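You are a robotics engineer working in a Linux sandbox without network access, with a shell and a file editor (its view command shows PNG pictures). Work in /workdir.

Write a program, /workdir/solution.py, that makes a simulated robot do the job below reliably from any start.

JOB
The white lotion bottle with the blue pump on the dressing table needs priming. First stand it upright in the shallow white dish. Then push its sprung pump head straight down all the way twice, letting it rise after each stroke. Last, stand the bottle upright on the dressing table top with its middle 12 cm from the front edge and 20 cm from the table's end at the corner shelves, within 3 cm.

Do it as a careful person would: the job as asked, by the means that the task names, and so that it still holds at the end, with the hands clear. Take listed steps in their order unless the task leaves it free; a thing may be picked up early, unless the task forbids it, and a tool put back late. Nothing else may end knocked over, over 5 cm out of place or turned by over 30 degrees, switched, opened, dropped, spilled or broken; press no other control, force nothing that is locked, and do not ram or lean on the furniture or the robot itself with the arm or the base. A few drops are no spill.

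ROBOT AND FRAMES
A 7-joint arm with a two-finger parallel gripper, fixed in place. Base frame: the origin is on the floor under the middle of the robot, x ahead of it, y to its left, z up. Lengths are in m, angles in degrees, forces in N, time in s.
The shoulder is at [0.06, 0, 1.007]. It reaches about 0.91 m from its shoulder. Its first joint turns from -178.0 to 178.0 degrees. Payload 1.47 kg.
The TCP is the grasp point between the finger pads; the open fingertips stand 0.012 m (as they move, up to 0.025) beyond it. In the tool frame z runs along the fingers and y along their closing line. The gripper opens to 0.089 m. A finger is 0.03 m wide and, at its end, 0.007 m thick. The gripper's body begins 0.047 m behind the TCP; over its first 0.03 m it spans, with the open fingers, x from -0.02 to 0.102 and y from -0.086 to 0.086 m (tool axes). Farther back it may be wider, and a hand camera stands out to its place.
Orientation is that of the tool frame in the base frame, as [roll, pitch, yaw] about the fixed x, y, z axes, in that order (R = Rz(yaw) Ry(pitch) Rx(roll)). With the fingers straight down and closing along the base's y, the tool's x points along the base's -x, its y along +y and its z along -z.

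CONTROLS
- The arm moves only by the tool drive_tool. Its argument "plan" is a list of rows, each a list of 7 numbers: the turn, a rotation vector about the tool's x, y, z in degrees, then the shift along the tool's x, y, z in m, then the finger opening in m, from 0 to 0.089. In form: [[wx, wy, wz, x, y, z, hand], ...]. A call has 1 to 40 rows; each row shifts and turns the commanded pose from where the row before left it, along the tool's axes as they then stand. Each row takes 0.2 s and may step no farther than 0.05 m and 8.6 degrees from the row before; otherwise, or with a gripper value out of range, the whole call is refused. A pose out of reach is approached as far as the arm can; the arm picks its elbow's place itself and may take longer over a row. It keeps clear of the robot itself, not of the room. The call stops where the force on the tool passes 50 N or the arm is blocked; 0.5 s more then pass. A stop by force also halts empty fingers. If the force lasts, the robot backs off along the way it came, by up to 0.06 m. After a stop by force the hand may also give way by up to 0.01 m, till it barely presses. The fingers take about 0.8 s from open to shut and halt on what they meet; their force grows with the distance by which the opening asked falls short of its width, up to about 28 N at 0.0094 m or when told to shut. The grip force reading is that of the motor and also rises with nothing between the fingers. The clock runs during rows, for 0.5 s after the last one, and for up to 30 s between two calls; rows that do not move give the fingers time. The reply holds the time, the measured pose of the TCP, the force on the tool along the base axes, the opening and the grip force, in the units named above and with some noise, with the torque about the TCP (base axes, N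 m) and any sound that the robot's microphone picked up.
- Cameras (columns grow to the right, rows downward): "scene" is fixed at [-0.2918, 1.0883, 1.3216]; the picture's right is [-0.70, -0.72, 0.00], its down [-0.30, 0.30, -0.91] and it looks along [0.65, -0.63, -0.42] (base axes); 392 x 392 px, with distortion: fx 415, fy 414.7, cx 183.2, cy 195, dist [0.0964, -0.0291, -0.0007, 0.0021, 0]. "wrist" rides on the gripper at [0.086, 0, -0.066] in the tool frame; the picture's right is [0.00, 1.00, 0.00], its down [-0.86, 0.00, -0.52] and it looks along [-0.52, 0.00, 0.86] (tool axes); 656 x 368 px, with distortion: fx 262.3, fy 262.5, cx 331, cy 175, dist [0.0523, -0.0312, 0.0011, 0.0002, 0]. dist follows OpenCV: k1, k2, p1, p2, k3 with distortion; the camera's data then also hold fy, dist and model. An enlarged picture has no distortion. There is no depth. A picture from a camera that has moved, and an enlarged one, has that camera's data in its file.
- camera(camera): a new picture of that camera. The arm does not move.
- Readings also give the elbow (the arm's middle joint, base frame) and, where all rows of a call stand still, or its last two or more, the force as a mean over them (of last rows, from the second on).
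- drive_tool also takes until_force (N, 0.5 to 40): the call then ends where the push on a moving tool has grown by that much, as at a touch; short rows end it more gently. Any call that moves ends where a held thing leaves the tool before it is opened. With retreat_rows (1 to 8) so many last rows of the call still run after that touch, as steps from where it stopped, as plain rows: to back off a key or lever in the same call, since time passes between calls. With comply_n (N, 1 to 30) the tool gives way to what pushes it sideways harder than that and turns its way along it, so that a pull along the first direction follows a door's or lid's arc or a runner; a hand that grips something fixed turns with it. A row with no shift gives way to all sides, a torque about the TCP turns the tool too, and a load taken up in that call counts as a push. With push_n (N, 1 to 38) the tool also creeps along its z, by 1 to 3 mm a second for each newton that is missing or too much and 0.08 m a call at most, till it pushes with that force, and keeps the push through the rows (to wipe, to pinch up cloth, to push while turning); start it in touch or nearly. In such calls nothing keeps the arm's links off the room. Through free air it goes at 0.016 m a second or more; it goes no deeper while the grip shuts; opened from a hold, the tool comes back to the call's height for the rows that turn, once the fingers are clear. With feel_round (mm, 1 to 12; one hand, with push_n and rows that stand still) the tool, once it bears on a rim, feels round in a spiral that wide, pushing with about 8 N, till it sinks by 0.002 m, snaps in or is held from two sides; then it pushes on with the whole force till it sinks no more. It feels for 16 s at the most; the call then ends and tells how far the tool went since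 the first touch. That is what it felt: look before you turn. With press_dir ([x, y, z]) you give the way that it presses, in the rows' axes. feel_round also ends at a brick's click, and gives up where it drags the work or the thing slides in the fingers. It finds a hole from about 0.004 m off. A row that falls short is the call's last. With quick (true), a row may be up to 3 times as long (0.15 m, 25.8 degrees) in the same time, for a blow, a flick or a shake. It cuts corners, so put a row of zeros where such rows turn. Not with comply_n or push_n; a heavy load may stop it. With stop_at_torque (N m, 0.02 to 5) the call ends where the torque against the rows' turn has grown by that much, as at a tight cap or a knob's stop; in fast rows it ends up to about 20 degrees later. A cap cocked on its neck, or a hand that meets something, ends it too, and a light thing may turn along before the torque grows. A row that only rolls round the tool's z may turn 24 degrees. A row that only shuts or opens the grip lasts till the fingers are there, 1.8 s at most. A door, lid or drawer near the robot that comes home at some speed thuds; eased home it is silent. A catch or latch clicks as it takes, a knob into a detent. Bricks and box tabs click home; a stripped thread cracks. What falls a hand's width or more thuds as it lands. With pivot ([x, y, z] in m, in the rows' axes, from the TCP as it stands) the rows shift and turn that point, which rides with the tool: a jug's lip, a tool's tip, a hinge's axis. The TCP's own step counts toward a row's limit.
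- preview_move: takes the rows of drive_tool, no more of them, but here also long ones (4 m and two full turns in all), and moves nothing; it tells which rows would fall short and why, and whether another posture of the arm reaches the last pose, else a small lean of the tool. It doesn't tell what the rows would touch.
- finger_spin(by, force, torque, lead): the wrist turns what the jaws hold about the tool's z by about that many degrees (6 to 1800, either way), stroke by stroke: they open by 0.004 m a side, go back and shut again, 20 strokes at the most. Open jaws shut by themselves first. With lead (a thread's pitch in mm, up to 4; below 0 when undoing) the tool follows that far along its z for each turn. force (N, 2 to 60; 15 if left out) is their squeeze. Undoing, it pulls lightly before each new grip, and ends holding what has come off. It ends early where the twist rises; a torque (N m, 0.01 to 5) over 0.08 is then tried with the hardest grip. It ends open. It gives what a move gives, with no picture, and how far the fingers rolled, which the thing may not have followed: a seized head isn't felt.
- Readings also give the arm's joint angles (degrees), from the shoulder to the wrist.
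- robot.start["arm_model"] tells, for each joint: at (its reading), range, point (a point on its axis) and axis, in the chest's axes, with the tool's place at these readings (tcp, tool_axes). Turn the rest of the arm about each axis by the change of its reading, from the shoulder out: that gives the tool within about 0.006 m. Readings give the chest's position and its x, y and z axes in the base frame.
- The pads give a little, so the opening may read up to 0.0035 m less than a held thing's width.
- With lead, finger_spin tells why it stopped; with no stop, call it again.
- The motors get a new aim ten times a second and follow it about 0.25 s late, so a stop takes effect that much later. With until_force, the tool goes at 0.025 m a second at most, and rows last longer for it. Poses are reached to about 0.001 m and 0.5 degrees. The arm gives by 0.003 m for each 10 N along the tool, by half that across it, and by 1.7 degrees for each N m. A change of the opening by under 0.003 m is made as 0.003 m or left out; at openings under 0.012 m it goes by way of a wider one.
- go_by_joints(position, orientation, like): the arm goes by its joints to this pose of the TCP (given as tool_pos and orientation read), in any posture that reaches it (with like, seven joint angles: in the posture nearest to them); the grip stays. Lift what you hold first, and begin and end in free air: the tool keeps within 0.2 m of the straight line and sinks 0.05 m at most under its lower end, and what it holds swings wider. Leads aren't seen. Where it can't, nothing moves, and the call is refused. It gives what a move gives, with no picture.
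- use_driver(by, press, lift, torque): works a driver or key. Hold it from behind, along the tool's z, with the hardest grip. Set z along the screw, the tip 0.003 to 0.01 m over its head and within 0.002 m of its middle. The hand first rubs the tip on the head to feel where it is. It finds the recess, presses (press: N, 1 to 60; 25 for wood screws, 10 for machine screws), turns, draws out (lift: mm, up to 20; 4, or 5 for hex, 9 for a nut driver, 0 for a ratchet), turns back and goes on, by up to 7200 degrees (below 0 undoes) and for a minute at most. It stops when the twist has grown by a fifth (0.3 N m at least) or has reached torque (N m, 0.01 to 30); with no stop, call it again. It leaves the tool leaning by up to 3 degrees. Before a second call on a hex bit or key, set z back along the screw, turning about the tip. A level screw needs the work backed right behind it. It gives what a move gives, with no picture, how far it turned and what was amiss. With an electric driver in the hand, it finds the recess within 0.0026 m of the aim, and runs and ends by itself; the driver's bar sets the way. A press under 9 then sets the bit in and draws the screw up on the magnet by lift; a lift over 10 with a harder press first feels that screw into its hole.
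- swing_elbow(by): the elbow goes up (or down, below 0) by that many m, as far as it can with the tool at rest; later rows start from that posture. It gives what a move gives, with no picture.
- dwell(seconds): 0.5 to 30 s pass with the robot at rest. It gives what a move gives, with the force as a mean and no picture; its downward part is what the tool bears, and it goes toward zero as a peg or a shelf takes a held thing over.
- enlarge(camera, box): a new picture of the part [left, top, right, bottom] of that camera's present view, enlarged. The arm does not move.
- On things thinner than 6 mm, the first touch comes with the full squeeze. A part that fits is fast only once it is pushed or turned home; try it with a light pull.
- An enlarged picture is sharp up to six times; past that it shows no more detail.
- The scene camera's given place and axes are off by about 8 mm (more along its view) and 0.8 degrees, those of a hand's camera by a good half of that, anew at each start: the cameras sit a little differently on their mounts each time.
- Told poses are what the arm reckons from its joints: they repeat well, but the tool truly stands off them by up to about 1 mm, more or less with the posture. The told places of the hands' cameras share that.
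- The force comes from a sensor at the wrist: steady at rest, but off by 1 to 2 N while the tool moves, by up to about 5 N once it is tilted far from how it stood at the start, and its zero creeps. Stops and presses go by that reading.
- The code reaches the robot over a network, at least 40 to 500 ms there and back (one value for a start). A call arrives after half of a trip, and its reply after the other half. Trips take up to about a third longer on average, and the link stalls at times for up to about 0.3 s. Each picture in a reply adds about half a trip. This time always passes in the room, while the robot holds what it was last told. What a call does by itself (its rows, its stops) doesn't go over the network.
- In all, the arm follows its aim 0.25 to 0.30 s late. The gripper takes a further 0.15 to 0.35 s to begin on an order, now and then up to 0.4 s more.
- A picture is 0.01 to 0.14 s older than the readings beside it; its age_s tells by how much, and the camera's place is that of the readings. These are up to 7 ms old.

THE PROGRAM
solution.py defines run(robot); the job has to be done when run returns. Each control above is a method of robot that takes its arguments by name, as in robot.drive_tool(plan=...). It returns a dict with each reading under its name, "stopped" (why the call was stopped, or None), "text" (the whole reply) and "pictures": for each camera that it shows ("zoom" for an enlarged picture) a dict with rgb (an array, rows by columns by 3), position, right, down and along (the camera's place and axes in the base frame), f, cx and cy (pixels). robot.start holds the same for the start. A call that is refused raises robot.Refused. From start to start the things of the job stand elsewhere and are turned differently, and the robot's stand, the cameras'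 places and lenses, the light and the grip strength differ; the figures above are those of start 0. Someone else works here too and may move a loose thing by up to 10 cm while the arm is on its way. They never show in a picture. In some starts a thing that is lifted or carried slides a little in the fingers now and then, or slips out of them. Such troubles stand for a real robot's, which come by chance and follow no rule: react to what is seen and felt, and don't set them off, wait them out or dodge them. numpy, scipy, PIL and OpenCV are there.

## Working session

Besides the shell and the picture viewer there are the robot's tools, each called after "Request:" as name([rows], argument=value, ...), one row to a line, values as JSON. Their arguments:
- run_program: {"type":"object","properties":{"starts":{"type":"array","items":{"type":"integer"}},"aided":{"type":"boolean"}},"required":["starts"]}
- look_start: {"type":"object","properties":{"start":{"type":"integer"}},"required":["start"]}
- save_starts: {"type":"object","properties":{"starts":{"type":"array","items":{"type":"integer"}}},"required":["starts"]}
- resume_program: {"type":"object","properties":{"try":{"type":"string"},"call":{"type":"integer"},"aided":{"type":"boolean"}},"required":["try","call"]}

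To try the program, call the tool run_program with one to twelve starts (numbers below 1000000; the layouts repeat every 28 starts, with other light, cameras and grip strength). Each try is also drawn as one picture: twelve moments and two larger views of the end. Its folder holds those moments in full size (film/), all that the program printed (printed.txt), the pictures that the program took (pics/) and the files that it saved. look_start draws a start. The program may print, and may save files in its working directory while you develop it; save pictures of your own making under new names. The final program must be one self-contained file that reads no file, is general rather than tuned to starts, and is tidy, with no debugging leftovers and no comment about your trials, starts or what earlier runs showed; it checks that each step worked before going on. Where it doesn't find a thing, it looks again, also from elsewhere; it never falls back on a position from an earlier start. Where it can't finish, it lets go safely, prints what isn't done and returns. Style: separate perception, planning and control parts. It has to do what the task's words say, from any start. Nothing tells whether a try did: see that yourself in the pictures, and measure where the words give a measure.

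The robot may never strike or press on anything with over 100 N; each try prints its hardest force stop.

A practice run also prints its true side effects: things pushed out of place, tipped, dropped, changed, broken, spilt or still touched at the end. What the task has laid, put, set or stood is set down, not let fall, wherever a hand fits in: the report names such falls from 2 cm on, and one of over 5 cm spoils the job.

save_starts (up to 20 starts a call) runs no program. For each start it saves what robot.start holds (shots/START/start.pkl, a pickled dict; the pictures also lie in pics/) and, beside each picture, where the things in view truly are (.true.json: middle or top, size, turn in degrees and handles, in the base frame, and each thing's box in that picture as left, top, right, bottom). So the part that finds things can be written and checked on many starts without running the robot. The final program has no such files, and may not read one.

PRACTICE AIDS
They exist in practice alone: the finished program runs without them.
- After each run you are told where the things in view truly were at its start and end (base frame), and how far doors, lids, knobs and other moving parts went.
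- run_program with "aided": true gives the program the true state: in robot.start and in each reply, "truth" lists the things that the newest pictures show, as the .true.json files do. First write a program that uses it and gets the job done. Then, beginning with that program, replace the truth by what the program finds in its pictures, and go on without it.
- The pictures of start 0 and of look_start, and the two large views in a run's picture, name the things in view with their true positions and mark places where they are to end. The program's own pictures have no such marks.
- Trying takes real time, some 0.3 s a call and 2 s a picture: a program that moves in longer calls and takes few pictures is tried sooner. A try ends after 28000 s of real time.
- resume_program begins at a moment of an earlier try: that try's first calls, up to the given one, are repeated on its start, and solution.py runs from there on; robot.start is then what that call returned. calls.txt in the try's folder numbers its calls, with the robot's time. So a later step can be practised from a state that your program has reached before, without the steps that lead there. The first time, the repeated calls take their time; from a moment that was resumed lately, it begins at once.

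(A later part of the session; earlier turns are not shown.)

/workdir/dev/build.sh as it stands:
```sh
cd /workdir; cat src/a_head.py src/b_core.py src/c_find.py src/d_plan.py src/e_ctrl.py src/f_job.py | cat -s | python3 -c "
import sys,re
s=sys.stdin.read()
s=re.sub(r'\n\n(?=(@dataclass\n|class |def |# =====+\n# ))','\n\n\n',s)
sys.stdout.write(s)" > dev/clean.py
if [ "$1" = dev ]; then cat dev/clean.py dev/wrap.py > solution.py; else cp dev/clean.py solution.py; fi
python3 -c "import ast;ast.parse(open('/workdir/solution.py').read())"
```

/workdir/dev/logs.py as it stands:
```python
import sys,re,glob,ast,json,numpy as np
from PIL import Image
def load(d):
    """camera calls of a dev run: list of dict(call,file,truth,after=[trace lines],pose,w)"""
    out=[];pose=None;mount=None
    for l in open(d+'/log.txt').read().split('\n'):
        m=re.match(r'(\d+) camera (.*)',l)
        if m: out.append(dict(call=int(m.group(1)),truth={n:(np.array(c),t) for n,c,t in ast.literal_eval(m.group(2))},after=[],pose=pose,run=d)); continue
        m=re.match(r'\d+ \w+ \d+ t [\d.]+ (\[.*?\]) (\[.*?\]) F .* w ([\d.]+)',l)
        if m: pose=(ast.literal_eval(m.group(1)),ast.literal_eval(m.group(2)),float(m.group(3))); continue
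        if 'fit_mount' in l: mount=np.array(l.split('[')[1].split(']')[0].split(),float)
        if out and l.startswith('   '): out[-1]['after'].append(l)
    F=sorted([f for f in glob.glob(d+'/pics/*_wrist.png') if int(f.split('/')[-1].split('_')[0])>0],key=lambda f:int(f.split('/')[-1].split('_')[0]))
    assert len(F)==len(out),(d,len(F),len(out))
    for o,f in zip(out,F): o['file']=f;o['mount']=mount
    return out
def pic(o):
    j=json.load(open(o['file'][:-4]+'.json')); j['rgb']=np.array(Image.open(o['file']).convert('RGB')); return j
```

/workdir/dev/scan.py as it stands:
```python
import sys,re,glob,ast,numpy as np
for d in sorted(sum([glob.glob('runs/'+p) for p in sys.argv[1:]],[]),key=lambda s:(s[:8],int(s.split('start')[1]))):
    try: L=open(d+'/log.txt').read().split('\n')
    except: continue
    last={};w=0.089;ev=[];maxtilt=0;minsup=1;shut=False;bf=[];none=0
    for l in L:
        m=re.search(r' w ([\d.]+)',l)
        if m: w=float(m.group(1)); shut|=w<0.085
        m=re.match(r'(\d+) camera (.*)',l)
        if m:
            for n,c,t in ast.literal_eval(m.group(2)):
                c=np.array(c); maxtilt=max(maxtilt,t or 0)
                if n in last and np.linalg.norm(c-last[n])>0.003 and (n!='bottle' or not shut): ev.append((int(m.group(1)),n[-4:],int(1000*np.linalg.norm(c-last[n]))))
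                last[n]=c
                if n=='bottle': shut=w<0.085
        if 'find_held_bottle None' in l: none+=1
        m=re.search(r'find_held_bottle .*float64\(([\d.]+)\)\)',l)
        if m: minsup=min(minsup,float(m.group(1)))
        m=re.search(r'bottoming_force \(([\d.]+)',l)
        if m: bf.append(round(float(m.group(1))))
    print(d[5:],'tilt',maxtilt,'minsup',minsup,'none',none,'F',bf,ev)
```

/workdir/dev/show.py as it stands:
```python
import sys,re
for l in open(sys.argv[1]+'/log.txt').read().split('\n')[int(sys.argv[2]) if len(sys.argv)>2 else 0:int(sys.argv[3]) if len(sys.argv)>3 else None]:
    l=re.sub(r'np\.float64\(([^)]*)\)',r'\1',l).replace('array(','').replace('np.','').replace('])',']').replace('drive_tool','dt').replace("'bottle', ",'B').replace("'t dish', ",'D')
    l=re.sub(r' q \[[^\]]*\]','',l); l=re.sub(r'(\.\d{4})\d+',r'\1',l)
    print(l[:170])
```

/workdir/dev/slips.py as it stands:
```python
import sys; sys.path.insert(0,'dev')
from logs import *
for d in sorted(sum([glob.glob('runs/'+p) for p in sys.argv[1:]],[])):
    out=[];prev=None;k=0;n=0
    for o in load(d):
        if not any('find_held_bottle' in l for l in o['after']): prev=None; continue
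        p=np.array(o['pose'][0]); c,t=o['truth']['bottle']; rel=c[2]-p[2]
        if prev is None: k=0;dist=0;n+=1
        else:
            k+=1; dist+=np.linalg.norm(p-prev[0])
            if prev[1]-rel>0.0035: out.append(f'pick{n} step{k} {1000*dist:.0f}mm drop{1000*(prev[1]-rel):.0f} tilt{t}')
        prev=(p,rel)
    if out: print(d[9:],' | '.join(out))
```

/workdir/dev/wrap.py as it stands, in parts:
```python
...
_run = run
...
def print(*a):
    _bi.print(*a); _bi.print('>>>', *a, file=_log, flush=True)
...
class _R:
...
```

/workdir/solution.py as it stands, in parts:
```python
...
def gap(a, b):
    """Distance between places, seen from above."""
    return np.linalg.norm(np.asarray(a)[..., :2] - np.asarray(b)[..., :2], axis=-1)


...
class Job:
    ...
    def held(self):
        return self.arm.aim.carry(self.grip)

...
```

View /workdir/dev/m.png

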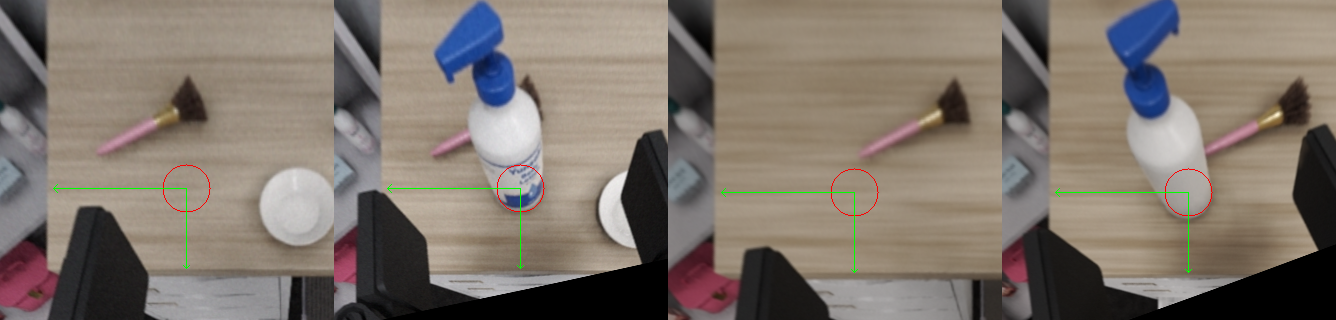

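View /workdir/start0/pics/000_scene.png

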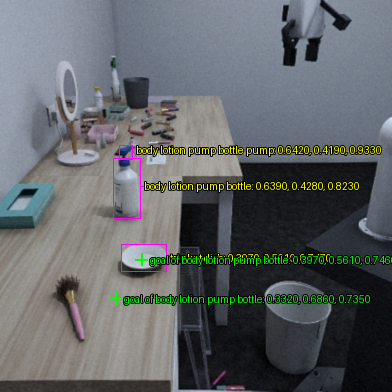

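Request:
run_program(starts=[3380,3381,3382,3383,3384,3361,3362,3364,3366,3369,3379,3385])

```text
start 3380: the program ran to its end; ended at 149 s after 100 calls; force stops 0; side effects: none; picture: runs/022_start3380/film.png
truly, at the start (base frame, m): body lotion pump bottle middle [0.761, 0.321, 0.823], turned -162.0 degrees; trinket dish middle [0.537, 0.412, 0.747], turned -126.0 degrees; body lotion pump bottle pump middle [0.771, 0.324, 0.933], slid to -0.0 (shut 0.0, open 0.013); dressing table top top [0.594, 0.538, 0.735], turned -45.0 degrees
truly, at the end (base frame, m): body lotion pump bottle middle [0.366, 0.648, 0.823], turned -123.0 degrees; trinket dish middle [0.537, 0.412, 0.747], turned -126.0 degrees; body lotion pump bottle pump middle [0.372, 0.657, 0.933], slid to -0.0 (shut 0.0, open 0.013); dressing table top top [0.594, 0.538, 0.735], turned -45.0 degrees; makeup brush middle [0.506, 0.625, 0.751], turned -20.0 degrees
truly, parts that move: body lotion pump bottle pump slides from 0 (shut) to 13 (open) mm: -0 at the start, -0 to 11 on the way, -0 at the end; mirror light switch turns from -10 (shut) to 10 (open) degrees: -10 at the start, -10 to -10 on the way, -10 at the end; top drawer slides from 0 (shut) to 410 (open) mm: 0 at the start, 0 to 0 on the way, 0 at the end; brush drawer slides from 0 (shut) to 410 (open) mm: 0 at the start, 0 to 0 on the way, 0 at the end
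Done: stand the bottle in the dish
The pump was pressed 15 mm deep.
Done: first pump stroke
The pump was pressed 15 mm deep.
Done: second pump stroke
Done: stand the bottle at its place

start 3381: the program ran to its end; ended at 167 s after 110 calls; force stops 0; side effects: none; picture: runs/022_start3381/film.png
truly, at the start (base frame, m): body lotion pump bottle middle [0.741, 0.382, 0.823], turned -141.0 degrees; trinket dish middle [0.653, 0.576, 0.747], turned 124.0 degrees; body lotion pump bottle pump middle [0.749, 0.388, 0.933], slid to -0.0 (shut 0.0, open 0.013); dressing table top top [0.558, 0.573, 0.735], turned -45.0 degrees
truly, at the end (base frame, m): body lotion pump bottle middle [0.33, 0.685, 0.823], turned -102.0 degrees; trinket dish middle [0.653, 0.576, 0.747], turned 124.0 degrees; body lotion pump bottle pump middle [0.332, 0.694, 0.933], slid to -0.0 (shut 0.0, open 0.013); dressing table top top [0.558, 0.573, 0.735], turned -45.0 degrees; makeup brush middle [0.462, 0.669, 0.751], turned -20.0 degrees
truly, parts that move: body lotion pump bottle pump slides from 0 (shut) to 13 (open) mm: -0 at the start, -0 to 8.9 on the way, -0 at the end; mirror light switch turns from -10 (shut) to 10 (open) degrees: -10 at the start, -10 to -10 on the way, -10 at the end; top drawer slides from 0 (shut) to 410 (open) mm: 0 at the start, 0 to 0 on the way, 0 at the end; brush drawer slides from 0 (shut) to 410 (open) mm: 0 at the start, 0 to 0 on the way, 0 at the end
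Done: stand the bottle in the dish
The pump was pressed 15 mm deep.
Done: first pump stroke
The pump was pressed 15 mm deep.
Done: second pump stroke
Done: stand the bottle at its place

start 3382: the program ran to its end; ended at 171 s after 110 calls; force stops 0; side effects: none; picture: runs/022_start3382/film.png
truly, at the start (base frame, m): body lotion pump bottle middle [0.708, -0.252, 0.823], turned 21.0 degrees; trinket dish middle [0.897, -0.155, 0.747], turned -49.0 degrees; body lotion pump bottle pump middle [0.699, -0.256, 0.933], slid to -0.0 (shut 0.0, open 0.013); dressing table top top [0.75, -0.19, 0.735], turned -90.0 degrees
truly, at the end (base frame, m): body lotion pump bottle middle [0.667, 0.052, 0.823], turned 49.0 degrees; trinket dish middle [0.897, -0.155, 0.747], turned -49.0 degrees; body lotion pump bottle pump middle [0.66, 0.045, 0.933], slid to -0.0 (shut 0.0, open 0.013); dressing table top top [0.75, -0.19, 0.735], turned -90.0 degrees; makeup brush middle [0.75, 0.069, 0.751], turned -65.0 degrees; lipstick carton middle [0.669, 0.15, 0.612], turned -92.0 degrees
truly, parts that move: body lotion pump bottle pump slides from 0 (shut) to 13 (open) mm: -0 at the start, -0 to 8.2 on the way, -0 at the end; top drawer slides from 0 (shut) to 410 (open) mm: 0 at the start, 0 to 0 on the way, 0 at the end; brush drawer slides from 0 (shut) to 410 (open) mm: 0 at the start, 0 to 0 on the way, 0 at the end
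Done: stand the bottle in the dish
The pump was pressed 15 mm deep.
Done: first pump stroke
The pump was pressed 15 mm deep.
Done: second pump stroke
Done: stand the bottle at its place

start 3383: the program ran to its end; ended at 138 s after 108 calls; force stops 0; side effects: none; picture: runs/022_start3383/film.png
truly, at the start (base frame, m): body lotion pump bottle middle [0.799, -0.297, 0.823], turned 21.0 degrees; trinket dish middle [0.705, -0.166, 0.747], turned 112.0 degrees; body lotion pump bottle pump middle [0.79, -0.301, 0.933], slid to -0.0 (shut 0.0, open 0.013); dressing table top top [0.85, -0.04, 0.735], turned -90.0 degrees
truly, at the end (base frame, m): body lotion pump bottle middle [0.767, 0.2, 0.823], turned 59.0 degrees; trinket dish middle [0.705, -0.166, 0.747], turned 112.0 degrees; body lotion pump bottle pump middle [0.762, 0.191, 0.933], slid to -0.0 (shut 0.0, open 0.013); dressing table top top [0.85, -0.04, 0.735], turned -90.0 degrees; makeup brush middle [0.85, 0.043, 0.751], turned -65.0 degrees
truly, parts that move: body lotion pump bottle pump slides from 0 (shut) to 13 (open) mm: -0 at the start, -0 to 6.8 on the way, -0 at the end; mirror light switch turns from -10 (shut) to 10 (open) degrees: -10 at the start, -10 to -10 on the way, -10 at the end
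Done: stand the bottle in the dish
The pump was pressed 16 mm deep.
Done: first pump stroke
The pump was pressed 16 mm deep.
Done: second pump stroke
Done: stand the bottle at its place

start 3384: the program ran to its end; ended at 154 s after 102 calls; force stops 0; side effects: none; picture: runs/022_start3384/film.png
truly, at the start (base frame, m): body lotion pump bottle middle [0.799, -0.306, 0.823], turned 112.0 degrees; trinket dish middle [0.733, -0.169, 0.747], turned -171.0 degrees; body lotion pump bottle pump middle [0.803, -0.315, 0.933], slid to -0.0 (shut 0.0, open 0.013); dressing table top top [0.8, -0.04, 0.735], turned -90.0 degrees
truly, at the end (base frame, m): body lotion pump bottle middle [0.717, 0.2, 0.823], turned 152.0 degrees; trinket dish middle [0.733, -0.169, 0.747], turned -171.0 degrees; body lotion pump bottle pump middle [0.725, 0.195, 0.933], slid to -0.0 (shut 0.0, open 0.013); dressing table top top [0.8, -0.04, 0.735], turned -90.0 degrees; makeup brush middle [0.8, 0.244, 0.751], turned -65.0 degrees; lipstick carton middle [0.72, 0.3, 0.612], turned -92.0 degrees
truly, parts that move: body lotion pump bottle pump slides from 0 (shut) to 13 (open) mm: -0 at the start, -0 to 9.4 on the way, -0 at the end; mirror light switch turns from -10 (shut) to 10 (open) degrees: -10 at the start, -10 to -10 on the way, -10 at the end; top drawer slides from 0 (shut) to 410 (open) mm: 0 at the start, 0 to 0 on the way, 0 at the end; brush drawer slides from 0 (shut) to 410 (open) mm: 0 at the start, 0 to 0 on the way, 0 at the end
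Done: stand the bottle in the dish
The pump was pressed 15 mm deep.
Done: first pump stroke
The pump was pressed 16 mm deep.
Done: second pump stroke
Done: stand the bottle at its place

start 3361: the program ran to its end; ended at 171 s after 108 calls; force stops 0; side effects: none; picture: runs/022_start3361/film.png
truly, at the start (base frame, m): body lotion pump bottle middle [0.738, 0.347, 0.823], turned 109.0 degrees; trinket dish middle [0.636, 0.629, 0.747], turned 125.0 degrees; body lotion pump bottle pump middle [0.741, 0.338, 0.933], slid to -0.0 (shut 0.0, open 0.013); dressing table top top [0.594, 0.537, 0.735], turned -45.0 degrees
truly, at the end (base frame, m): body lotion pump bottle middle [0.367, 0.647, 0.823], turned 147.0 degrees; trinket dish middle [0.636, 0.629, 0.747], turned 125.0 degrees; body lotion pump bottle pump middle [0.375, 0.642, 0.933], slid to -0.0 (shut 0.0, open 0.013); dressing table top top [0.594, 0.537, 0.735], turned -45.0 degrees; makeup brush middle [0.419, 0.713, 0.751], turned -20.0 degrees
truly, parts that move: body lotion pump bottle pump slides from 0 (shut) to 13 (open) mm: -0 at the start, -0 to 5.4 on the way, -0 at the end; top drawer slides from 0 (shut) to 410 (open) mm: 0 at the start, 0 to 0 on the way, 0 at the end; brush drawer slides from 0 (shut) to 410 (open) mm: 0 at the start, 0 to 0 on the way, 0 at the end
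Done: stand the bottle in the dish
The pump was pressed 17 mm deep.
Done: first pump stroke
The pump was pressed 17 mm deep.
Done: second pump stroke
Done: stand the bottle at its place

start 3362: the program ran to its end; ended at 146 s after 100 calls; force stops 0; side effects: none; picture: runs/022_start3362/film.png
truly, at the start (base frame, m): body lotion pump bottle middle [0.7, 0.357, 0.823], turned 43.0 degrees; trinket dish middle [0.65, 0.626, 0.747], turned -12.0 degrees; body lotion pump bottle pump middle [0.693, 0.35, 0.933], slid to -0.0 (shut 0.0, open 0.013); dressing table top top [0.629, 0.502, 0.735], turned -45.0 degrees
truly, at the end (base frame, m): body lotion pump bottle middle [0.4, 0.613, 0.823], turned 75.0 degrees; trinket dish middle [0.649, 0.626, 0.747], turned -12.0 degrees; body lotion pump bottle pump middle [0.398, 0.603, 0.933], slid to -0.0 (shut 0.0, open 0.013); dressing table top top [0.629, 0.502, 0.735], turned -45.0 degrees; makeup brush middle [0.407, 0.724, 0.751], turned -20.0 degrees
truly, parts that move: body lotion pump bottle pump slides from 0 (shut) to 13 (open) mm: -0 at the start, -0 to 6.4 on the way, -0 at the end; top drawer slides from 0 (shut) to 410 (open) mm: 0 at the start, 0 to 0 on the way, 0 at the end; brush drawer slides from 0 (shut) to 410 (open) mm: 0 at the start, 0 to 0 on the way, 0 at the end
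Done: stand the bottle in the dish
The pump was pressed 16 mm deep.
Done: first pump stroke
The pump was pressed 16 mm deep.
Done: second pump stroke
Done: stand the bottle at its place

start 3364: the program ran to its end; ended at 136 s after 96 calls; force stops 0; side effects: none; picture: runs/022_start3364/film.png
truly, at the start (base frame, m): body lotion pump bottle middle [0.662, 0.458, 0.823], turned -131.0 degrees; trinket dish middle [0.443, 0.578, 0.747], turned 136.0 degrees; body lotion pump bottle pump middle [0.668, 0.466, 0.933], slid to -0.0 (shut 0.0, open 0.013); dressing table top top [0.594, 0.537, 0.735], turned -45.0 degrees
truly, at the end (base frame, m): body lotion pump bottle middle [0.366, 0.649, 0.823], turned -103.0 degrees; trinket dish middle [0.444, 0.578, 0.747], turned 136.0 degrees; body lotion pump bottle pump middle [0.368, 0.658, 0.933], slid to -0.0 (shut 0.0, open 0.013); dressing table top top [0.594, 0.537, 0.735], turned -45.0 degrees; makeup brush middle [0.369, 0.762, 0.751], turned -20.0 degrees
truly, parts that move: body lotion pump bottle pump slides from 0 (shut) to 13 (open) mm: -0 at the start, -0 to 8 on the way, -0 at the end; top drawer slides from 0 (shut) to 410 (open) mm: 0 at the start, 0 to 0 on the way, 0 at the end; brush drawer slides from 0 (shut) to 410 (open) mm: 0 at the start, 0 to 0 on the way, 0 at the end
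Done: stand the bottle in the dish
The pump was pressed 15 mm deep.
Done: first pump stroke
The pump was pressed 15 mm deep.
Done: second pump stroke
Done: stand the bottle at its place

start 3366: the program ran to its end; ended at 130 s after 108 calls; force stops 0; side effects: none; picture: runs/022_start3366/film.png
truly, at the start (base frame, m): body lotion pump bottle middle [0.761, 0.352, 0.823], turned -59.0 degrees; trinket dish middle [0.701, 0.495, 0.747], turned 26.0 degrees; body lotion pump bottle pump middle [0.756, 0.361, 0.933], slid to -0.0 (shut 0.0, open 0.013); dressing table top top [0.594, 0.537, 0.735], turned -45.0 degrees
truly, at the end (base frame, m): body lotion pump bottle middle [0.365, 0.646, 0.823], turned -17.0 degrees; trinket dish middle [0.702, 0.495, 0.747], turned 26.0 degrees; body lotion pump bottle pump middle [0.356, 0.649, 0.933], slid to -0.0 (shut 0.0, open 0.013); dressing table top top [0.594, 0.537, 0.735], turned -45.0 degrees; makeup brush middle [0.506, 0.626, 0.751], turned -20.0 degrees
truly, parts that move: body lotion pump bottle pump slides from 0 (shut) to 13 (open) mm: -0 at the start, -0 to 6.9 on the way, -0 at the end; mirror light switch turns from -10 (shut) to 10 (open) degrees: -10 at the start, -10 to -10 on the way, -10 at the end
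Done: stand the bottle in the dish
The pump was pressed 17 mm deep.
Done: first pump stroke
The pump was pressed 16 mm deep.
Done: second pump stroke
The bottle slid by 11 mm in the fingers.
Done: stand the bottle at its place

start 3369: the program ran to its end; ended at 149 s after 106 calls; force stops 0; side effects: none; picture: runs/022_start3369/film.png
truly, at the start (base frame, m): body lotion pump bottle middle [0.821, -0.278, 0.823], turned 98.0 degrees; trinket dish middle [0.867, -0.134, 0.747], turned 18.0 degrees; body lotion pump bottle pump middle [0.822, -0.288, 0.933], slid to -0.0 (shut 0.0, open 0.013); dressing table top top [0.85, -0.04, 0.735], turned -90.0 degrees
truly, at the end (base frame, m): body lotion pump bottle middle [0.766, 0.199, 0.823], turned 135.0 degrees; trinket dish middle [0.867, -0.134, 0.747], turned 18.0 degrees; body lotion pump bottle pump middle [0.773, 0.192, 0.933], slid to -0.0 (shut 0.0, open 0.013); dressing table top top [0.85, -0.04, 0.735], turned -90.0 degrees; makeup brush middle [0.85, 0.048, 0.751], turned -65.0 degrees
truly, parts that move: body lotion pump bottle pump slides from 0 (shut) to 13 (open) mm: -0 at the start, -0 to 6.7 on the way, -0 at the end; mirror light switch turns from -10 (shut) to 10 (open) degrees: -10 at the start, -10 to -10 on the way, -10 at the end; top drawer slides from 0 (shut) to 410 (open) mm: 0 at the start, 0 to 0 on the way, 0 at the end; brush drawer slides from 0 (shut) to 410 (open) mm: 0 at the start, 0 to 0 on the way, 0 at the end
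Done: stand the bottle in the dish
The pump was pressed 17 mm deep.
Done: first pump stroke
The pump was pressed 17 mm deep.
Done: second pump stroke
Done: stand the bottle at its place

start 3379: the program ran to its end; ended at 122 s after 106 calls; force stops 0; side effects: none; picture: runs/022_start3379/film.png
truly, at the start (base frame, m): body lotion pump bottle middle [0.668, 0.333, 0.823], turned -161.0 degrees; trinket dish middle [0.665, 0.605, 0.747], turned 80.0 degrees; body lotion pump bottle pump middle [0.678, 0.336, 0.933], slid to -0.0 (shut 0.0, open 0.013); dressing table top top [0.665, 0.396, 0.735], turned -45.0 degrees
truly, at the end (base frame, m): body lotion pump bottle middle [0.435, 0.505, 0.823], turned -137.0 degrees; trinket dish middle [0.665, 0.605, 0.747], turned 80.0 degrees; body lotion pump bottle pump middle [0.442, 0.512, 0.933], slid to -0.0 (shut 0.0, open 0.013); dressing table top top [0.665, 0.396, 0.735], turned -45.0 degrees; makeup brush middle [0.479, 0.581, 0.751], turned -20.0 degrees
truly, parts that move: body lotion pump bottle pump slides from 0 (shut) to 13 (open) mm: -0 at the start, -0 to 5.8 on the way, -0 at the end; top drawer slides from 0 (shut) to 410 (open) mm: 0 at the start, 0 to 0 on the way, 0 at the end; brush drawer slides from 0 (shut) to 410 (open) mm: 0 at the start, 0 to 0 on the way, 0 at the end
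Done: stand the bottle in the dish
The pump was pressed 16 mm deep.
Done: first pump stroke
The pump was pressed 16 mm deep.
Done: second pump stroke
Done: stand the bottle at its place

start 3385: the program ran to its end; ended at 113 s after 98 calls; force stops 0; side effects: none; picture: runs/022_start3385/film.png
truly, at the start (base frame, m): body lotion pump bottle middle [0.683, 0.372, 0.823], turned 168.0 degrees; trinket dish middle [0.484, 0.445, 0.747], turned 61.0 degrees; body lotion pump bottle pump middle [0.693, 0.37, 0.933], slid to -0.0 (shut 0.0, open 0.013); dressing table top top [0.594, 0.538, 0.735], turned -45.0 degrees
truly, at the end (base frame, m): body lotion pump bottle middle [0.368, 0.648, 0.824], turned -158.0 degrees; trinket dish middle [0.484, 0.445, 0.747], turned 61.0 degrees; body lotion pump bottle pump middle [0.377, 0.652, 0.933], slid to -0.0 (shut 0.0, open 0.013); dressing table top top [0.594, 0.538, 0.735], turned -45.0 degrees; makeup brush middle [0.415, 0.716, 0.751], turned -20.0 degrees
truly, parts that move: body lotion pump bottle pump slides from 0 (shut) to 13 (open) mm: -0 at the start, -0 to 10.1 on the way, -0 at the end; top drawer slides from 0 (shut) to 410 (open) mm: 0 at the start, 0 to 0 on the way, 0 at the end; brush drawer slides from 0 (shut) to 410 (open) mm: 0 at the start, 0 to 0 on the way, 0 at the end
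Done: stand the bottle in the dish
The pump was pressed 17 mm deep.
Done: first pump stroke
The pump was pressed 17 mm deep.
Done: second pump stroke
Done: stand the bottle at its place
```

```bash
cd /workdir && bash dev/build.sh dev && cmp dev/clean.py dev/final_v2.py && echo same
```

```text
same
```

Request:
run_program(starts=[2010,1009,11,2004,3084,3376], aided=true)

```text
start 2010: the program ran to its end; ended at 164 s after 110 calls; force stops 0; side effects: none; picture: runs/023_start2010/film.png
truly, at the start (base frame, m): body lotion pump bottle middle [0.708, -0.252, 0.823], turned 21.0 degrees; trinket dish middle [0.897, -0.155, 0.747], turned -49.0 degrees; body lotion pump bottle pump middle [0.699, -0.256, 0.933], slid to -0.0 (shut 0.0, open 0.013); dressing table top top [0.75, -0.19, 0.735], turned -90.0 degrees
truly, at the end (base frame, m): body lotion pump bottle middle [0.667, 0.051, 0.823], turned 47.0 degrees; trinket dish middle [0.897, -0.155, 0.747], turned -49.0 degrees; body lotion pump bottle pump middle [0.661, 0.044, 0.933], slid to -0.0 (shut 0.0, open 0.013); dressing table top top [0.75, -0.19, 0.735], turned -90.0 degrees; makeup brush middle [0.75, 0.069, 0.751], turned -65.0 degrees; lipstick carton middle [0.669, 0.15, 0.612], turned -92.0 degrees
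truly, parts that move: body lotion pump bottle pump slides from 0 (shut) to 13 (open) mm: -0 at the start, -0 to 6.7 on the way, -0 at the end; top drawer slides from 0 (shut) to 410 (open) mm: 0 at the start, 0 to 0 on the way, 0 at the end; brush drawer slides from 0 (shut) to 410 (open) mm: 0 at the start, 0 to 0 on the way, 0 at the end
Done: stand the bottle in the dish
The pump was pressed 16 mm deep.
Done: first pump stroke
The pump was pressed 16 mm deep.
Done: second pump stroke
Done: stand the bottle at its place

start 1009: the program ran to its end; ended at 150 s after 129 calls; force stops 0; side effects: none; picture: runs/023_start1009/film.png
truly, at the start (base frame, m): body lotion pump bottle middle [0.737, 0.347, 0.823], turned 109.0 degrees; trinket dish middle [0.635, 0.629, 0.747], turned 125.0 degrees; body lotion pump bottle pump middle [0.741, 0.338, 0.933], slid to -0.0 (shut 0.0, open 0.013); dressing table top top [0.594, 0.538, 0.735], turned -45.0 degrees
truly, at the end (base frame, m): body lotion pump bottle middle [0.366, 0.647, 0.823], turned 146.0 degrees; trinket dish middle [0.636, 0.628, 0.747], turned 124.0 degrees; body lotion pump bottle pump middle [0.375, 0.642, 0.933], slid to -0.0 (shut 0.0, open 0.013); dressing table top top [0.594, 0.538, 0.735], turned -45.0 degrees; makeup brush middle [0.418, 0.713, 0.751], turned -20.0 degrees
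truly, parts that move: body lotion pump bottle pump slides from 0 (shut) to 13 (open) mm: -0 at the start, -0 to 8.9 on the way, -0 at the end; top drawer slides from 0 (shut) to 410 (open) mm: 0 at the start, 0 to 0 on the way, 0 at the end; brush drawer slides from 0 (shut) to 410 (open) mm: 0 at the start, 0 to 0 on the way, 0 at the end
Done: stand the bottle in the dish
The pump was pressed 15 mm deep.
Done: first pump stroke
The pump was pressed 15 mm deep.
Done: second pump stroke
The bottle slid by 37 mm in the fingers.
The bottle slid by 5 mm in the fingers.
The bottle slid by 5 mm in the fingers.
Done: stand the bottle at its place

start 11: the program ran to its end; ended at 151 s after 92 calls; force stops 0; side effects: none; picture: runs/023_start11/film.png
truly, at the start (base frame, m): body lotion pump bottle middle [0.707, 0.477, 0.823], turned -30.0 degrees; trinket dish middle [0.59, 0.565, 0.747], turned 22.0 degrees; body lotion pump bottle pump middle [0.699, 0.482, 0.933], slid to -0.0 (shut 0.0, open 0.013); dressing table top top [0.629, 0.573, 0.735], turned -45.0 degrees
truly, at the end (base frame, m): body lotion pump bottle middle [0.4, 0.683, 0.823], turned -1.0 degrees; trinket dish middle [0.591, 0.565, 0.747], turned 22.0 degrees; body lotion pump bottle pump middle [0.39, 0.683, 0.933], slid to -0.0 (shut 0.0, open 0.013); dressing table top top [0.629, 0.573, 0.735], turned -45.0 degrees; makeup brush middle [0.414, 0.788, 0.751], turned -20.0 degrees
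truly, parts that move: body lotion pump bottle pump slides from 0 (shut) to 13 (open) mm: -0 at the start, -0 to 5.5 on the way, -0 at the end; top drawer slides from 0 (shut) to 410 (open) mm: 0 at the start, 0 to 0 on the way, 0 at the end; brush drawer slides from 0 (shut) to 410 (open) mm: 0 at the start, 0 to 0 on the way, 0 at the end
Done: stand the bottle in the dish
The pump was pressed 17 mm deep.
Done: first pump stroke
The pump was pressed 17 mm deep.
Done: second pump stroke
Done: stand the bottle at its place

start 2004: the program ran to its end; ended at 142 s after 96 calls; force stops 0; side effects: none; picture: runs/023_start2004/film.png
truly, at the start (base frame, m): body lotion pump bottle middle [0.821, -0.193, 0.823], turned -74.0 degrees; trinket dish middle [0.726, -0.018, 0.747], turned -91.0 degrees; body lotion pump bottle pump middle [0.818, -0.184, 0.933], slid to -0.0 (shut 0.0, open 0.013); dressing table top top [0.85, -0.09, 0.735], turned -90.0 degrees
truly, at the end (base frame, m): body lotion pump bottle middle [0.765, 0.152, 0.823], turned -51.0 degrees; trinket dish middle [0.726, -0.018, 0.747], turned -91.0 degrees; body lotion pump bottle pump middle [0.759, 0.16, 0.933], slid to -0.0 (shut 0.0, open 0.013); dressing table top top [0.85, -0.09, 0.735], turned -90.0 degrees; makeup brush middle [0.85, 0.198, 0.751], turned -65.0 degrees
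truly, parts that move: body lotion pump bottle pump slides from 0 (shut) to 13 (open) mm: -0 at the start, -0 to 7.6 on the way, -0 at the end; top drawer slides from 0 (shut) to 410 (open) mm: 0 at the start, 0 to 0 on the way, 0 at the end; brush drawer slides from 0 (shut) to 410 (open) mm: 0 at the start, 0 to 0 on the way, 0 at the end
Done: stand the bottle in the dish
The pump was pressed 16 mm deep.
Done: first pump stroke
The pump was pressed 16 mm deep.
Done: second pump stroke
The bottle slid by 5 mm in the fingers.
Done: stand the bottle at its place

start 3084: the program ran to its end; ended at 130 s after 113 calls; force stops 0; side effects: none; picture: runs/023_start3084/film.png
truly, at the start (base frame, m): body lotion pump bottle middle [0.662, 0.458, 0.823], turned -131.0 degrees; trinket dish middle [0.443, 0.578, 0.747], turned 136.0 degrees; body lotion pump bottle pump middle [0.668, 0.466, 0.933], slid to -0.0 (shut 0.0, open 0.013); dressing table top top [0.594, 0.538, 0.735], turned -45.0 degrees
truly, at the end (base frame, m): body lotion pump bottle middle [0.366, 0.649, 0.823], turned -106.0 degrees; trinket dish middle [0.443, 0.578, 0.747], turned 136.0 degrees; body lotion pump bottle pump middle [0.369, 0.658, 0.933], slid to -0.0 (shut 0.0, open 0.013); dressing table top top [0.594, 0.538, 0.735], turned -45.0 degrees; makeup brush middle [0.369, 0.762, 0.751], turned -20.0 degrees
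truly, parts that move: body lotion pump bottle pump slides from 0 (shut) to 13 (open) mm: -0 at the start, -0 to 7 on the way, -0 at the end; top drawer slides from 0 (shut) to 410 (open) mm: 0 at the start, 0 to 0 on the way, 0 at the end; brush drawer slides from 0 (shut) to 410 (open) mm: 0 at the start, 0 to 0 on the way, 0 at the end
The bottle slid by 37 mm in the fingers.
Done: stand the bottle in the dish
The pump was pressed 16 mm deep.
Done: first pump stroke
The pump was pressed 15 mm deep.
Done: second pump stroke
Done: stand the bottle at its place

start 3376: the program ran to its end; ended at 119 s after 96 calls; force stops 0; side effects: none; picture: runs/023_start3376/film.png
truly, at the start (base frame, m): body lotion pump bottle middle [0.821, -0.193, 0.823], turned -74.0 degrees; trinket dish middle [0.726, -0.018, 0.747], turned -91.0 degrees; body lotion pump bottle pump middle [0.818, -0.184, 0.933], slid to -0.0 (shut 0.0, open 0.013); dressing table top top [0.85, -0.09, 0.735], turned -90.0 degrees
truly, at the end (base frame, m): body lotion pump bottle middle [0.766, 0.151, 0.823], turned -48.0 degrees; trinket dish middle [0.726, -0.018, 0.747], turned -91.0 degrees; body lotion pump bottle pump middle [0.759, 0.158, 0.933], slid to -0.0 (shut 0.0, open 0.013); dressing table top top [0.85, -0.09, 0.735], turned -90.0 degrees; makeup brush middle [0.85, 0.198, 0.751], turned -65.0 degrees
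truly, parts that move: body lotion pump bottle pump slides from 0 (shut) to 13 (open) mm: -0 at the start, -0 to 9 on the way, -0 at the end; top drawer slides from 0 (shut) to 410 (open) mm: 0 at the start, 0 to 0 on the way, 0 at the end; brush drawer slides from 0 (shut) to 410 (open) mm: 0 at the start, 0 to 0 on the way, 0 at the end
Done: stand the bottle in the dish
The pump was pressed 16 mm deep.
Done: first pump stroke
The pump was pressed 15 mm deep.
Done: second pump stroke
Done: stand the bottle at its place
```

```bash
cd /workdir && bash dev/build.sh && cmp solution.py dev/final_v2.py && md5sum solution.py && python3 dev/slips.py '023*' && python3 dev/scan.py '023*'
```

```text
537b314177d1276eea04c10c334cbce0  solution.py
start1009 pick2 step1 37mm drop37 tilt0 | pick3 step8 242mm drop5 tilt0 | pick3 step13 512mm drop5 tilt0
start2004 pick2 step1 29mm drop4 tilt1
start3084 pick1 step1 38mm drop38 tilt0
023_start11 tilt 0 minsup 0.81 none 0 F [36, 36] []
023_start1009 tilt 1 minsup 0.8 none 0 F [25, 24] []
023_start2004 tilt 1 minsup 0.82 none 0 F [31, 32] []
023_start2010 tilt 1 minsup 0.83 none 0 F [32, 32] []
023_start3084 tilt 0 minsup 0.78 none 0 F [33, 36] []
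023_start3376 tilt 0 minsup 0.81 none 0 F [25, 26] []
```

```bash
cd /workdir && n=$(grep -n "slid by 37" runs/023_start1009/log.txt | head -1 | cut -d: -f1); python3 dev/show.py runs/023_start1009 $((n-12)) $((n+14))
```

```text
69 camera [(B[0.636, 0.628, 0.831], 0), (D[0.635, 0.629, 0.747], 0)]
70 dt 3 t 87.0 [0.5853, 0.5727, 0.8433] [179.8, -75.0, 47.4] F [1.6, -0.9, 2.0] w 0.0888 0.2  []
71 camera [(B[0.636, 0.628, 0.831], 0), (D[0.635, 0.629, 0.747], 0)]
72 dt 5 t 89.5 [0.634, 0.6258, 0.8296] [179.7, -74.9, 47.6] F [1.6, -1.0, 1.7] w 0.0888 0.0  []
73 dt 1 t 91.5 [0.6348, 0.6259, 0.8297] [179.5, -75.0, 47.7] F [1.9, -1.0, 1.8] w 0.0708 28.2  []
74 camera [(B[0.636, 0.628, 0.831], 0), (D[0.636, 0.629, 0.747], 0)]
    find_held_bottle ([0.6364, 0.6282, 0.8316], 0.3, 0.86)
    pick_up (True, ([0.6366, 0.6278, 0.831 ], 0.2, 0.84))
75 dt 6 t 94.3 [0.6356, 0.6258, 0.8666] [-179.2, -75.0, 46.5] F [1.7, -0.3, 2.5] w 0.0711 0.2  []
76 camera [(B[0.637, 0.628, 0.831], 0), (D[0.636, 0.628, 0.747], 0)]
    find_held_bottle ([0.6371, 0.6283, 0.831 ], 0.3, 0.85)
>>> The bottle slid by 37 mm in the fingers.
77 dt 6 t 95.7 [0.635, 0.6253, 0.8633] [-179.0, -74.9, 46.4] F [1.1, -1.1, 1.8] w 0.0708 27.8 stopped in row 3: the force on the tool changed by as much as was asked; the
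78 camera [(B[0.637, 0.628, 0.832], 0), (D[0.636, 0.628, 0.747], 0)]
    find_held_bottle ([0.6377, 0.6286, 0.8318], 0.4, 0.95)
79 dt 1 t 97.8 [0.6352, 0.6243, 0.8622] [-179.0, -74.9, 46.3] F [1.7, -0.8, 1.7] w 0.0888 0.1  []
80 dt 5 t 99.5 [0.5734, 0.5583, 0.8621] [-179.0, -74.9, 46.3] F [1.6, -0.8, 1.5] w 0.0888 0.0  []
81 dt 5 t 101.1 [0.5469, 0.5286, 1.0034] [179.6, -74.7, 47.6] F [1.9, -0.7, 1.8] w 0.0888 0.1  []
82 dt 1 t 101.9 [0.5292, 0.511, 1.0047] [179.6, -74.8, 47.7] F [1.6, -0.7, 1.6] w 0.0888 0.1  []
83 camera [(B[0.637, 0.628, 0.831], 0), (D[0.636, 0.628, 0.747], 0)]
    see (([0.6381, 0.6275, 0.8319], 0.2, 0.93), [0.6367, 0.6272])
    stands_at (False_, [0.3665, 0.6484])
84 dt 7 t 104.3 [0.2982, 0.5029, 1.0047] [179.3, -74.8, 65.4] F [2.4, -1.1, 1.7] w 0.0888 0.1  []
85 camera [(B[0.637, 0.628, 0.831], 0), (D[0.636, 0.628, 0.747], 0)]
    see (([0.6334, 0.6255, 0.8335], 0.7, 0.87), [0.6355, 0.6267])
86 dt 7 t 106.5 [0.5243, 0.5076, 1.0041] [179.9, -74.8, 47.7] F [1.7, -0.8, 1.6] w 0.0888 0.0  []
```

```bash
cd /workdir && cat > dev/slack.py <<'E'


# ---------------- DEV ONLY: slacken the grip once, in a chosen step of a carry
def run(robot):
    i = int(open('/workdir/dev/counter').read()); open('/workdir/dev/counter', 'w').write(str(i + 1))
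    into, low, high = [(False, .015, .03), (False, .04, .055), (False, .06, .08), (False, .085, .10), (True, .045, .065), (True, .03, .045)][i % 6]
    R, st, hover = _R(robot), {'armed': False, 'done': False}, Job.hover
    def h(s, place):
        off = gap(place, s.scene.dish)
        if not st['done'] and (s.done == 0) == into and low < off < high and gap(place, s.held.foot) > 0.008:
            st['armed'] = st['done'] = True; print('SLACK into' if into else 'SLACK out', round(1000 * gap(s.held.foot, s.scene.dish)), round(1000 * off))
        return hover(s, place)
    Job.hover = h
    drive = R.drive_tool
    def d(plan, **kw):
        if st['armed']:
            st['armed'] = False
            plan = [r[:6] + [0.074 if k < 2 else 0.0] for k, r in enumerate(plan + [[0.0] * 7] * 2)]
        return drive(plan=plan, **kw)
    R.drive_tool = d
    _run(R)
E
echo 0 > dev/counter; bash dev/build.sh dev; cat dev/slack.py >> solution.py
```

```text
(no output)
```

Request:
run_program(starts=[2010,1009,11,2004,3084,3376], aided=true)

```text
start 2010: the program ran to its end; ended at 197 s after 130 calls; force stops 0; side effects: none; picture: runs/024_start2010/film.png
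truly, at the start (base frame, m): body lotion pump bottle middle [0.708, -0.252, 0.823], turned 21.0 degrees; trinket dish middle [0.897, -0.155, 0.747], turned -49.0 degrees; body lotion pump bottle pump middle [0.699, -0.256, 0.933], slid to -0.0 (shut 0.0, open 0.013); dressing table top top [0.75, -0.19, 0.735], turned -90.0 degrees
truly, at the end (base frame, m): body lotion pump bottle middle [0.667, 0.052, 0.823], turned 49.0 degrees; trinket dish middle [0.9, -0.153, 0.747], turned -47.0 degrees; body lotion pump bottle pump middle [0.661, 0.044, 0.933], slid to -0.0 (shut 0.0, open 0.013); dressing table top top [0.75, -0.19, 0.735], turned -90.0 degrees; makeup brush middle [0.75, 0.069, 0.751], turned -65.0 degrees; lipstick carton middle [0.669, 0.15, 0.612], turned -92.0 degrees
truly, parts that move: body lotion pump bottle pump slides from 0 (shut) to 13 (open) mm: -0 at the start, -0 to 6.6 on the way, -0 at the end; top drawer slides from 0 (shut) to 410 (open) mm: 0 at the start, 0 to 0 on the way, 0 at the end; brush drawer slides from 0 (shut) to 410 (open) mm: 0 at the start, 0 to 0 on the way, 0 at the end
The bottle slid by 4 mm in the fingers.
Done: stand the bottle in the dish
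The pump was pressed 16 mm deep.
Done: first pump stroke
The pump was pressed 16 mm deep.
Done: second pump stroke
SLACK out 47 70
The bottle slid by 25 mm in the fingers.
The bottle's foot may have touched something.
The bottle slid by 23 mm in the fingers.
Done: stand the bottle at its place

start 1009: the program ran to its end; ended at 202 s after 170 calls; force stops 0; side effects: none; picture: runs/024_start1009/film.png
truly, at the start (base frame, m): body lotion pump bottle middle [0.737, 0.347, 0.823], turned 109.0 degrees; trinket dish middle [0.635, 0.629, 0.747], turned 125.0 degrees; body lotion pump bottle pump middle [0.741, 0.338, 0.933], slid to -0.0 (shut 0.0, open 0.013); dressing table top top [0.594, 0.538, 0.735], turned -45.0 degrees
truly, at the end (base frame, m): body lotion pump bottle middle [0.365, 0.649, 0.823], turned 143.0 degrees; trinket dish middle [0.634, 0.635, 0.747], turned 119.0 degrees; body lotion pump bottle pump middle [0.373, 0.643, 0.933], slid to -0.0 (shut 0.0, open 0.013); dressing table top top [0.594, 0.538, 0.735], turned -45.0 degrees; makeup brush middle [0.418, 0.713, 0.751], turned -20.0 degrees
truly, parts that move: body lotion pump bottle pump slides from 0 (shut) to 13 (open) mm: -0 at the start, -0 to 9 on the way, -0 at the end; top drawer slides from 0 (shut) to 410 (open) mm: 0 at the start, 0 to 0 on the way, 0 at the end; brush drawer slides from 0 (shut) to 410 (open) mm: 0 at the start, 0 to 0 on the way, 0 at the end
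Done: stand the bottle in the dish
The pump was pressed 14 mm deep.
Done: first pump stroke
The pump was pressed 15 mm deep.
Done: second pump stroke
The bottle slid by 32 mm in the fingers.
SLACK out 69 92
The bottle slid by 30 mm in the fingers.
The bottle has shifted in the fingers, and the camera can't tell how.
The bottle slid by 36 mm in the fingers.
Done: stand the bottle at its place

start 11: the program crashed; ended at 0 s after 0 calls; force stops 0; side effects: none; picture: runs/024_start11/film.png
truly, at the start (base frame, m): body lotion pump bottle middle [0.707, 0.477, 0.823], turned -30.0 degrees; trinket dish middle [0.59, 0.565, 0.747], turned 22.0 degrees; body lotion pump bottle pump middle [0.699, 0.482, 0.933], slid to -0.0 (shut 0.0, open 0.013); dressing table top top [0.629, 0.573, 0.735], turned -45.0 degrees
truly, at the end (base frame, m): body lotion pump bottle middle [0.707, 0.477, 0.823], turned -30.0 degrees; trinket dish middle [0.59, 0.565, 0.747], turned 22.0 degrees; body lotion pump bottle pump middle [0.699, 0.482, 0.933], slid to -0.0 (shut 0.0, open 0.013); dressing table top top [0.629, 0.573, 0.735], turned -45.0 degrees
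truly, parts that move: body lotion pump bottle pump slides from 0 (shut) to 13 (open) mm: -0 at the start, -0 to -0 on the way, -0 at the end
Traceback (most recent call last):
  File "solution.py", line 1170, in run
    i = int(open('/workdir/dev/counter').read()); open('/workdir/dev/counter', 'w').write(str(i + 1))
ValueError: invalid literal for int() with base 10: ''

start 2004: the program ran to its end; ended at 201 s after 133 calls; force stops 0; side effects: none; picture: runs/024_start2004/film.png
truly, at the start (base frame, m): body lotion pump bottle middle [0.821, -0.193, 0.823], turned -74.0 degrees; trinket dish middle [0.726, -0.018, 0.747], turned -91.0 degrees; body lotion pump bottle pump middle [0.818, -0.184, 0.933], slid to -0.0 (shut 0.0, open 0.013); dressing table top top [0.85, -0.09, 0.735], turned -90.0 degrees
truly, at the end (base frame, m): body lotion pump bottle middle [0.767, 0.151, 0.823], turned -50.0 degrees; trinket dish middle [0.726, -0.019, 0.747], turned -90.0 degrees; body lotion pump bottle pump middle [0.761, 0.159, 0.933], slid to -0.0 (shut 0.0, open 0.013); dressing table top top [0.85, -0.09, 0.735], turned -90.0 degrees; makeup brush middle [0.85, 0.198, 0.751], turned -65.0 degrees
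truly, parts that move: body lotion pump bottle pump slides from 0 (shut) to 13 (open) mm: -0 at the start, -0 to 8.1 on the way, -0 at the end; top drawer slides from 0 (shut) to 410 (open) mm: 0 at the start, 0 to 0 on the way, 0 at the end; brush drawer slides from 0 (shut) to 410 (open) mm: 0 at the start, 0 to 0 on the way, 0 at the end
The bottle slid by 36 mm in the fingers.
Done: stand the bottle in the dish
The pump was pressed 15 mm deep.
Done: first pump stroke
The pump was pressed 15 mm deep.
Done: second pump stroke
SLACK out 24 46
The bottle slid by 21 mm in the fingers.
The bottle's foot may have touched something.
Done: stand the bottle at its place

start 3084: the program ran to its end; ended at 106 s after 86 calls; force stops 0; side effects: none; picture: runs/024_start3084/film.png
truly, at the start (base frame, m): body lotion pump bottle middle [0.662, 0.458, 0.823], turned -131.0 degrees; trinket dish middle [0.443, 0.578, 0.747], turned 136.0 degrees; body lotion pump bottle pump middle [0.668, 0.466, 0.933], slid to -0.0 (shut 0.0, open 0.013); dressing table top top [0.594, 0.538, 0.735], turned -45.0 degrees
truly, at the end (base frame, m): body lotion pump bottle middle [0.372, 0.67, 0.823], turned -106.0 degrees; trinket dish middle [0.435, 0.585, 0.747], turned 142.0 degrees; body lotion pump bottle pump middle [0.375, 0.68, 0.933], slid to -0.0 (shut 0.0, open 0.013); dressing table top top [0.594, 0.538, 0.735], turned -45.0 degrees; makeup brush middle [0.369, 0.762, 0.751], turned -20.0 degrees
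truly, parts that move: body lotion pump bottle pump slides from 0 (shut) to 13 (open) mm: -0 at the start, -0 to 7.3 on the way, -0 at the end; top drawer slides from 0 (shut) to 410 (open) mm: 0 at the start, 0 to 0 on the way, 0 at the end; brush drawer slides from 0 (shut) to 410 (open) mm: 0 at the start, 0 to 0 on the way, 0 at the end
Done: stand the bottle in the dish
The pump was pressed 16 mm deep.
Done: first pump stroke
The pump was pressed 16 mm deep.
Done: second pump stroke
SLACK out 0 23
The bottle slid by 28 mm in the fingers.
Done: stand the bottle at its place

start 3376: the program ran to its end; ended at 162 s after 131 calls; force stops 0; side effects: none; picture: runs/024_start3376/film.png
truly, at the start (base frame, m): body lotion pump bottle middle [0.821, -0.193, 0.823], turned -74.0 degrees; trinket dish middle [0.726, -0.018, 0.747], turned -91.0 degrees; body lotion pump bottle pump middle [0.818, -0.184, 0.933], slid to -0.0 (shut 0.0, open 0.013); dressing table top top [0.85, -0.09, 0.735], turned -90.0 degrees
truly, at the end (base frame, m): body lotion pump bottle middle [0.767, 0.151, 0.823], turned -51.0 degrees; trinket dish middle [0.726, -0.008, 0.747], turned -89.0 degrees; body lotion pump bottle pump middle [0.761, 0.158, 0.933], slid to -0.0 (shut 0.0, open 0.013); dressing table top top [0.85, -0.09, 0.735], turned -90.0 degrees; makeup brush middle [0.85, 0.198, 0.751], turned -65.0 degrees
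truly, parts that move: body lotion pump bottle pump slides from 0 (shut) to 13 (open) mm: -0 at the start, -0 to 9.2 on the way, -0 at the end; top drawer slides from 0 (shut) to 410 (open) mm: 0 at the start, 0 to 0 on the way, 0 at the end; brush drawer slides from 0 (shut) to 410 (open) mm: 0 at the start, 0 to 0 on the way, 0 at the end
SLACK into 80 57
The bottle has shifted in the fingers, and the camera can't tell how.
The bottle met something above the surface; trying another place.
Done: stand the bottle in the dish
The pump was pressed 16 mm deep.
Done: first pump stroke
The pump was pressed 16 mm deep.
Done: second pump stroke
The bottle slid by 5 mm in the fingers.
Done: stand the bottle at its place
```

```bash
cd /workdir && bash dev/build.sh && cmp solution.py dev/final_v2.py && python3 dev/slips.py '024*' && python3 dev/scan.py '024*'
```

```text
start1009 pick2 step1 33mm drop32 tilt0 | pick3 step5 120mm drop30 tilt2 | pick3 step6 162mm drop44 tilt1 | pick4 step1 37mm drop36 tilt0
start2004 pick1 step2 87mm drop39 tilt1 | pick3 step3 75mm drop25 tilt2
start2010 pick1 step6 228mm drop4 tilt1 | pick2 step4 97mm drop26 tilt2 | pick2 step5 147mm drop23 tilt1
start3084 pick2 step2 50mm drop29 tilt7
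start3376 pick1 step6 224mm drop36 tilt15 | pick3 step7 195mm drop6 tilt0
024_start11 tilt 0 minsup 1 none 0 F [] []
024_start1009 tilt 2 minsup 0.8 none 2 F [25, 24] [(103, 'dish', 6)]
024_start2004 tilt 25 minsup 0.83 none 0 F [32, 32] [(97, 'dish', 13), (99, 'dish', 13)]
024_start2010 tilt 26 minsup 0.7 none 0 F [32, 31] [(82, 'dish', 13), (84, 'dish', 14)]
024_start3084 tilt 7 minsup 0.8 none 0 F [34, 35] [(76, 'dish', 8), (78, 'dish', 3)]
024_start3376 tilt 15 minsup 0.82 none 2 F [26, 25] [(32, 'dish', 6)]
```

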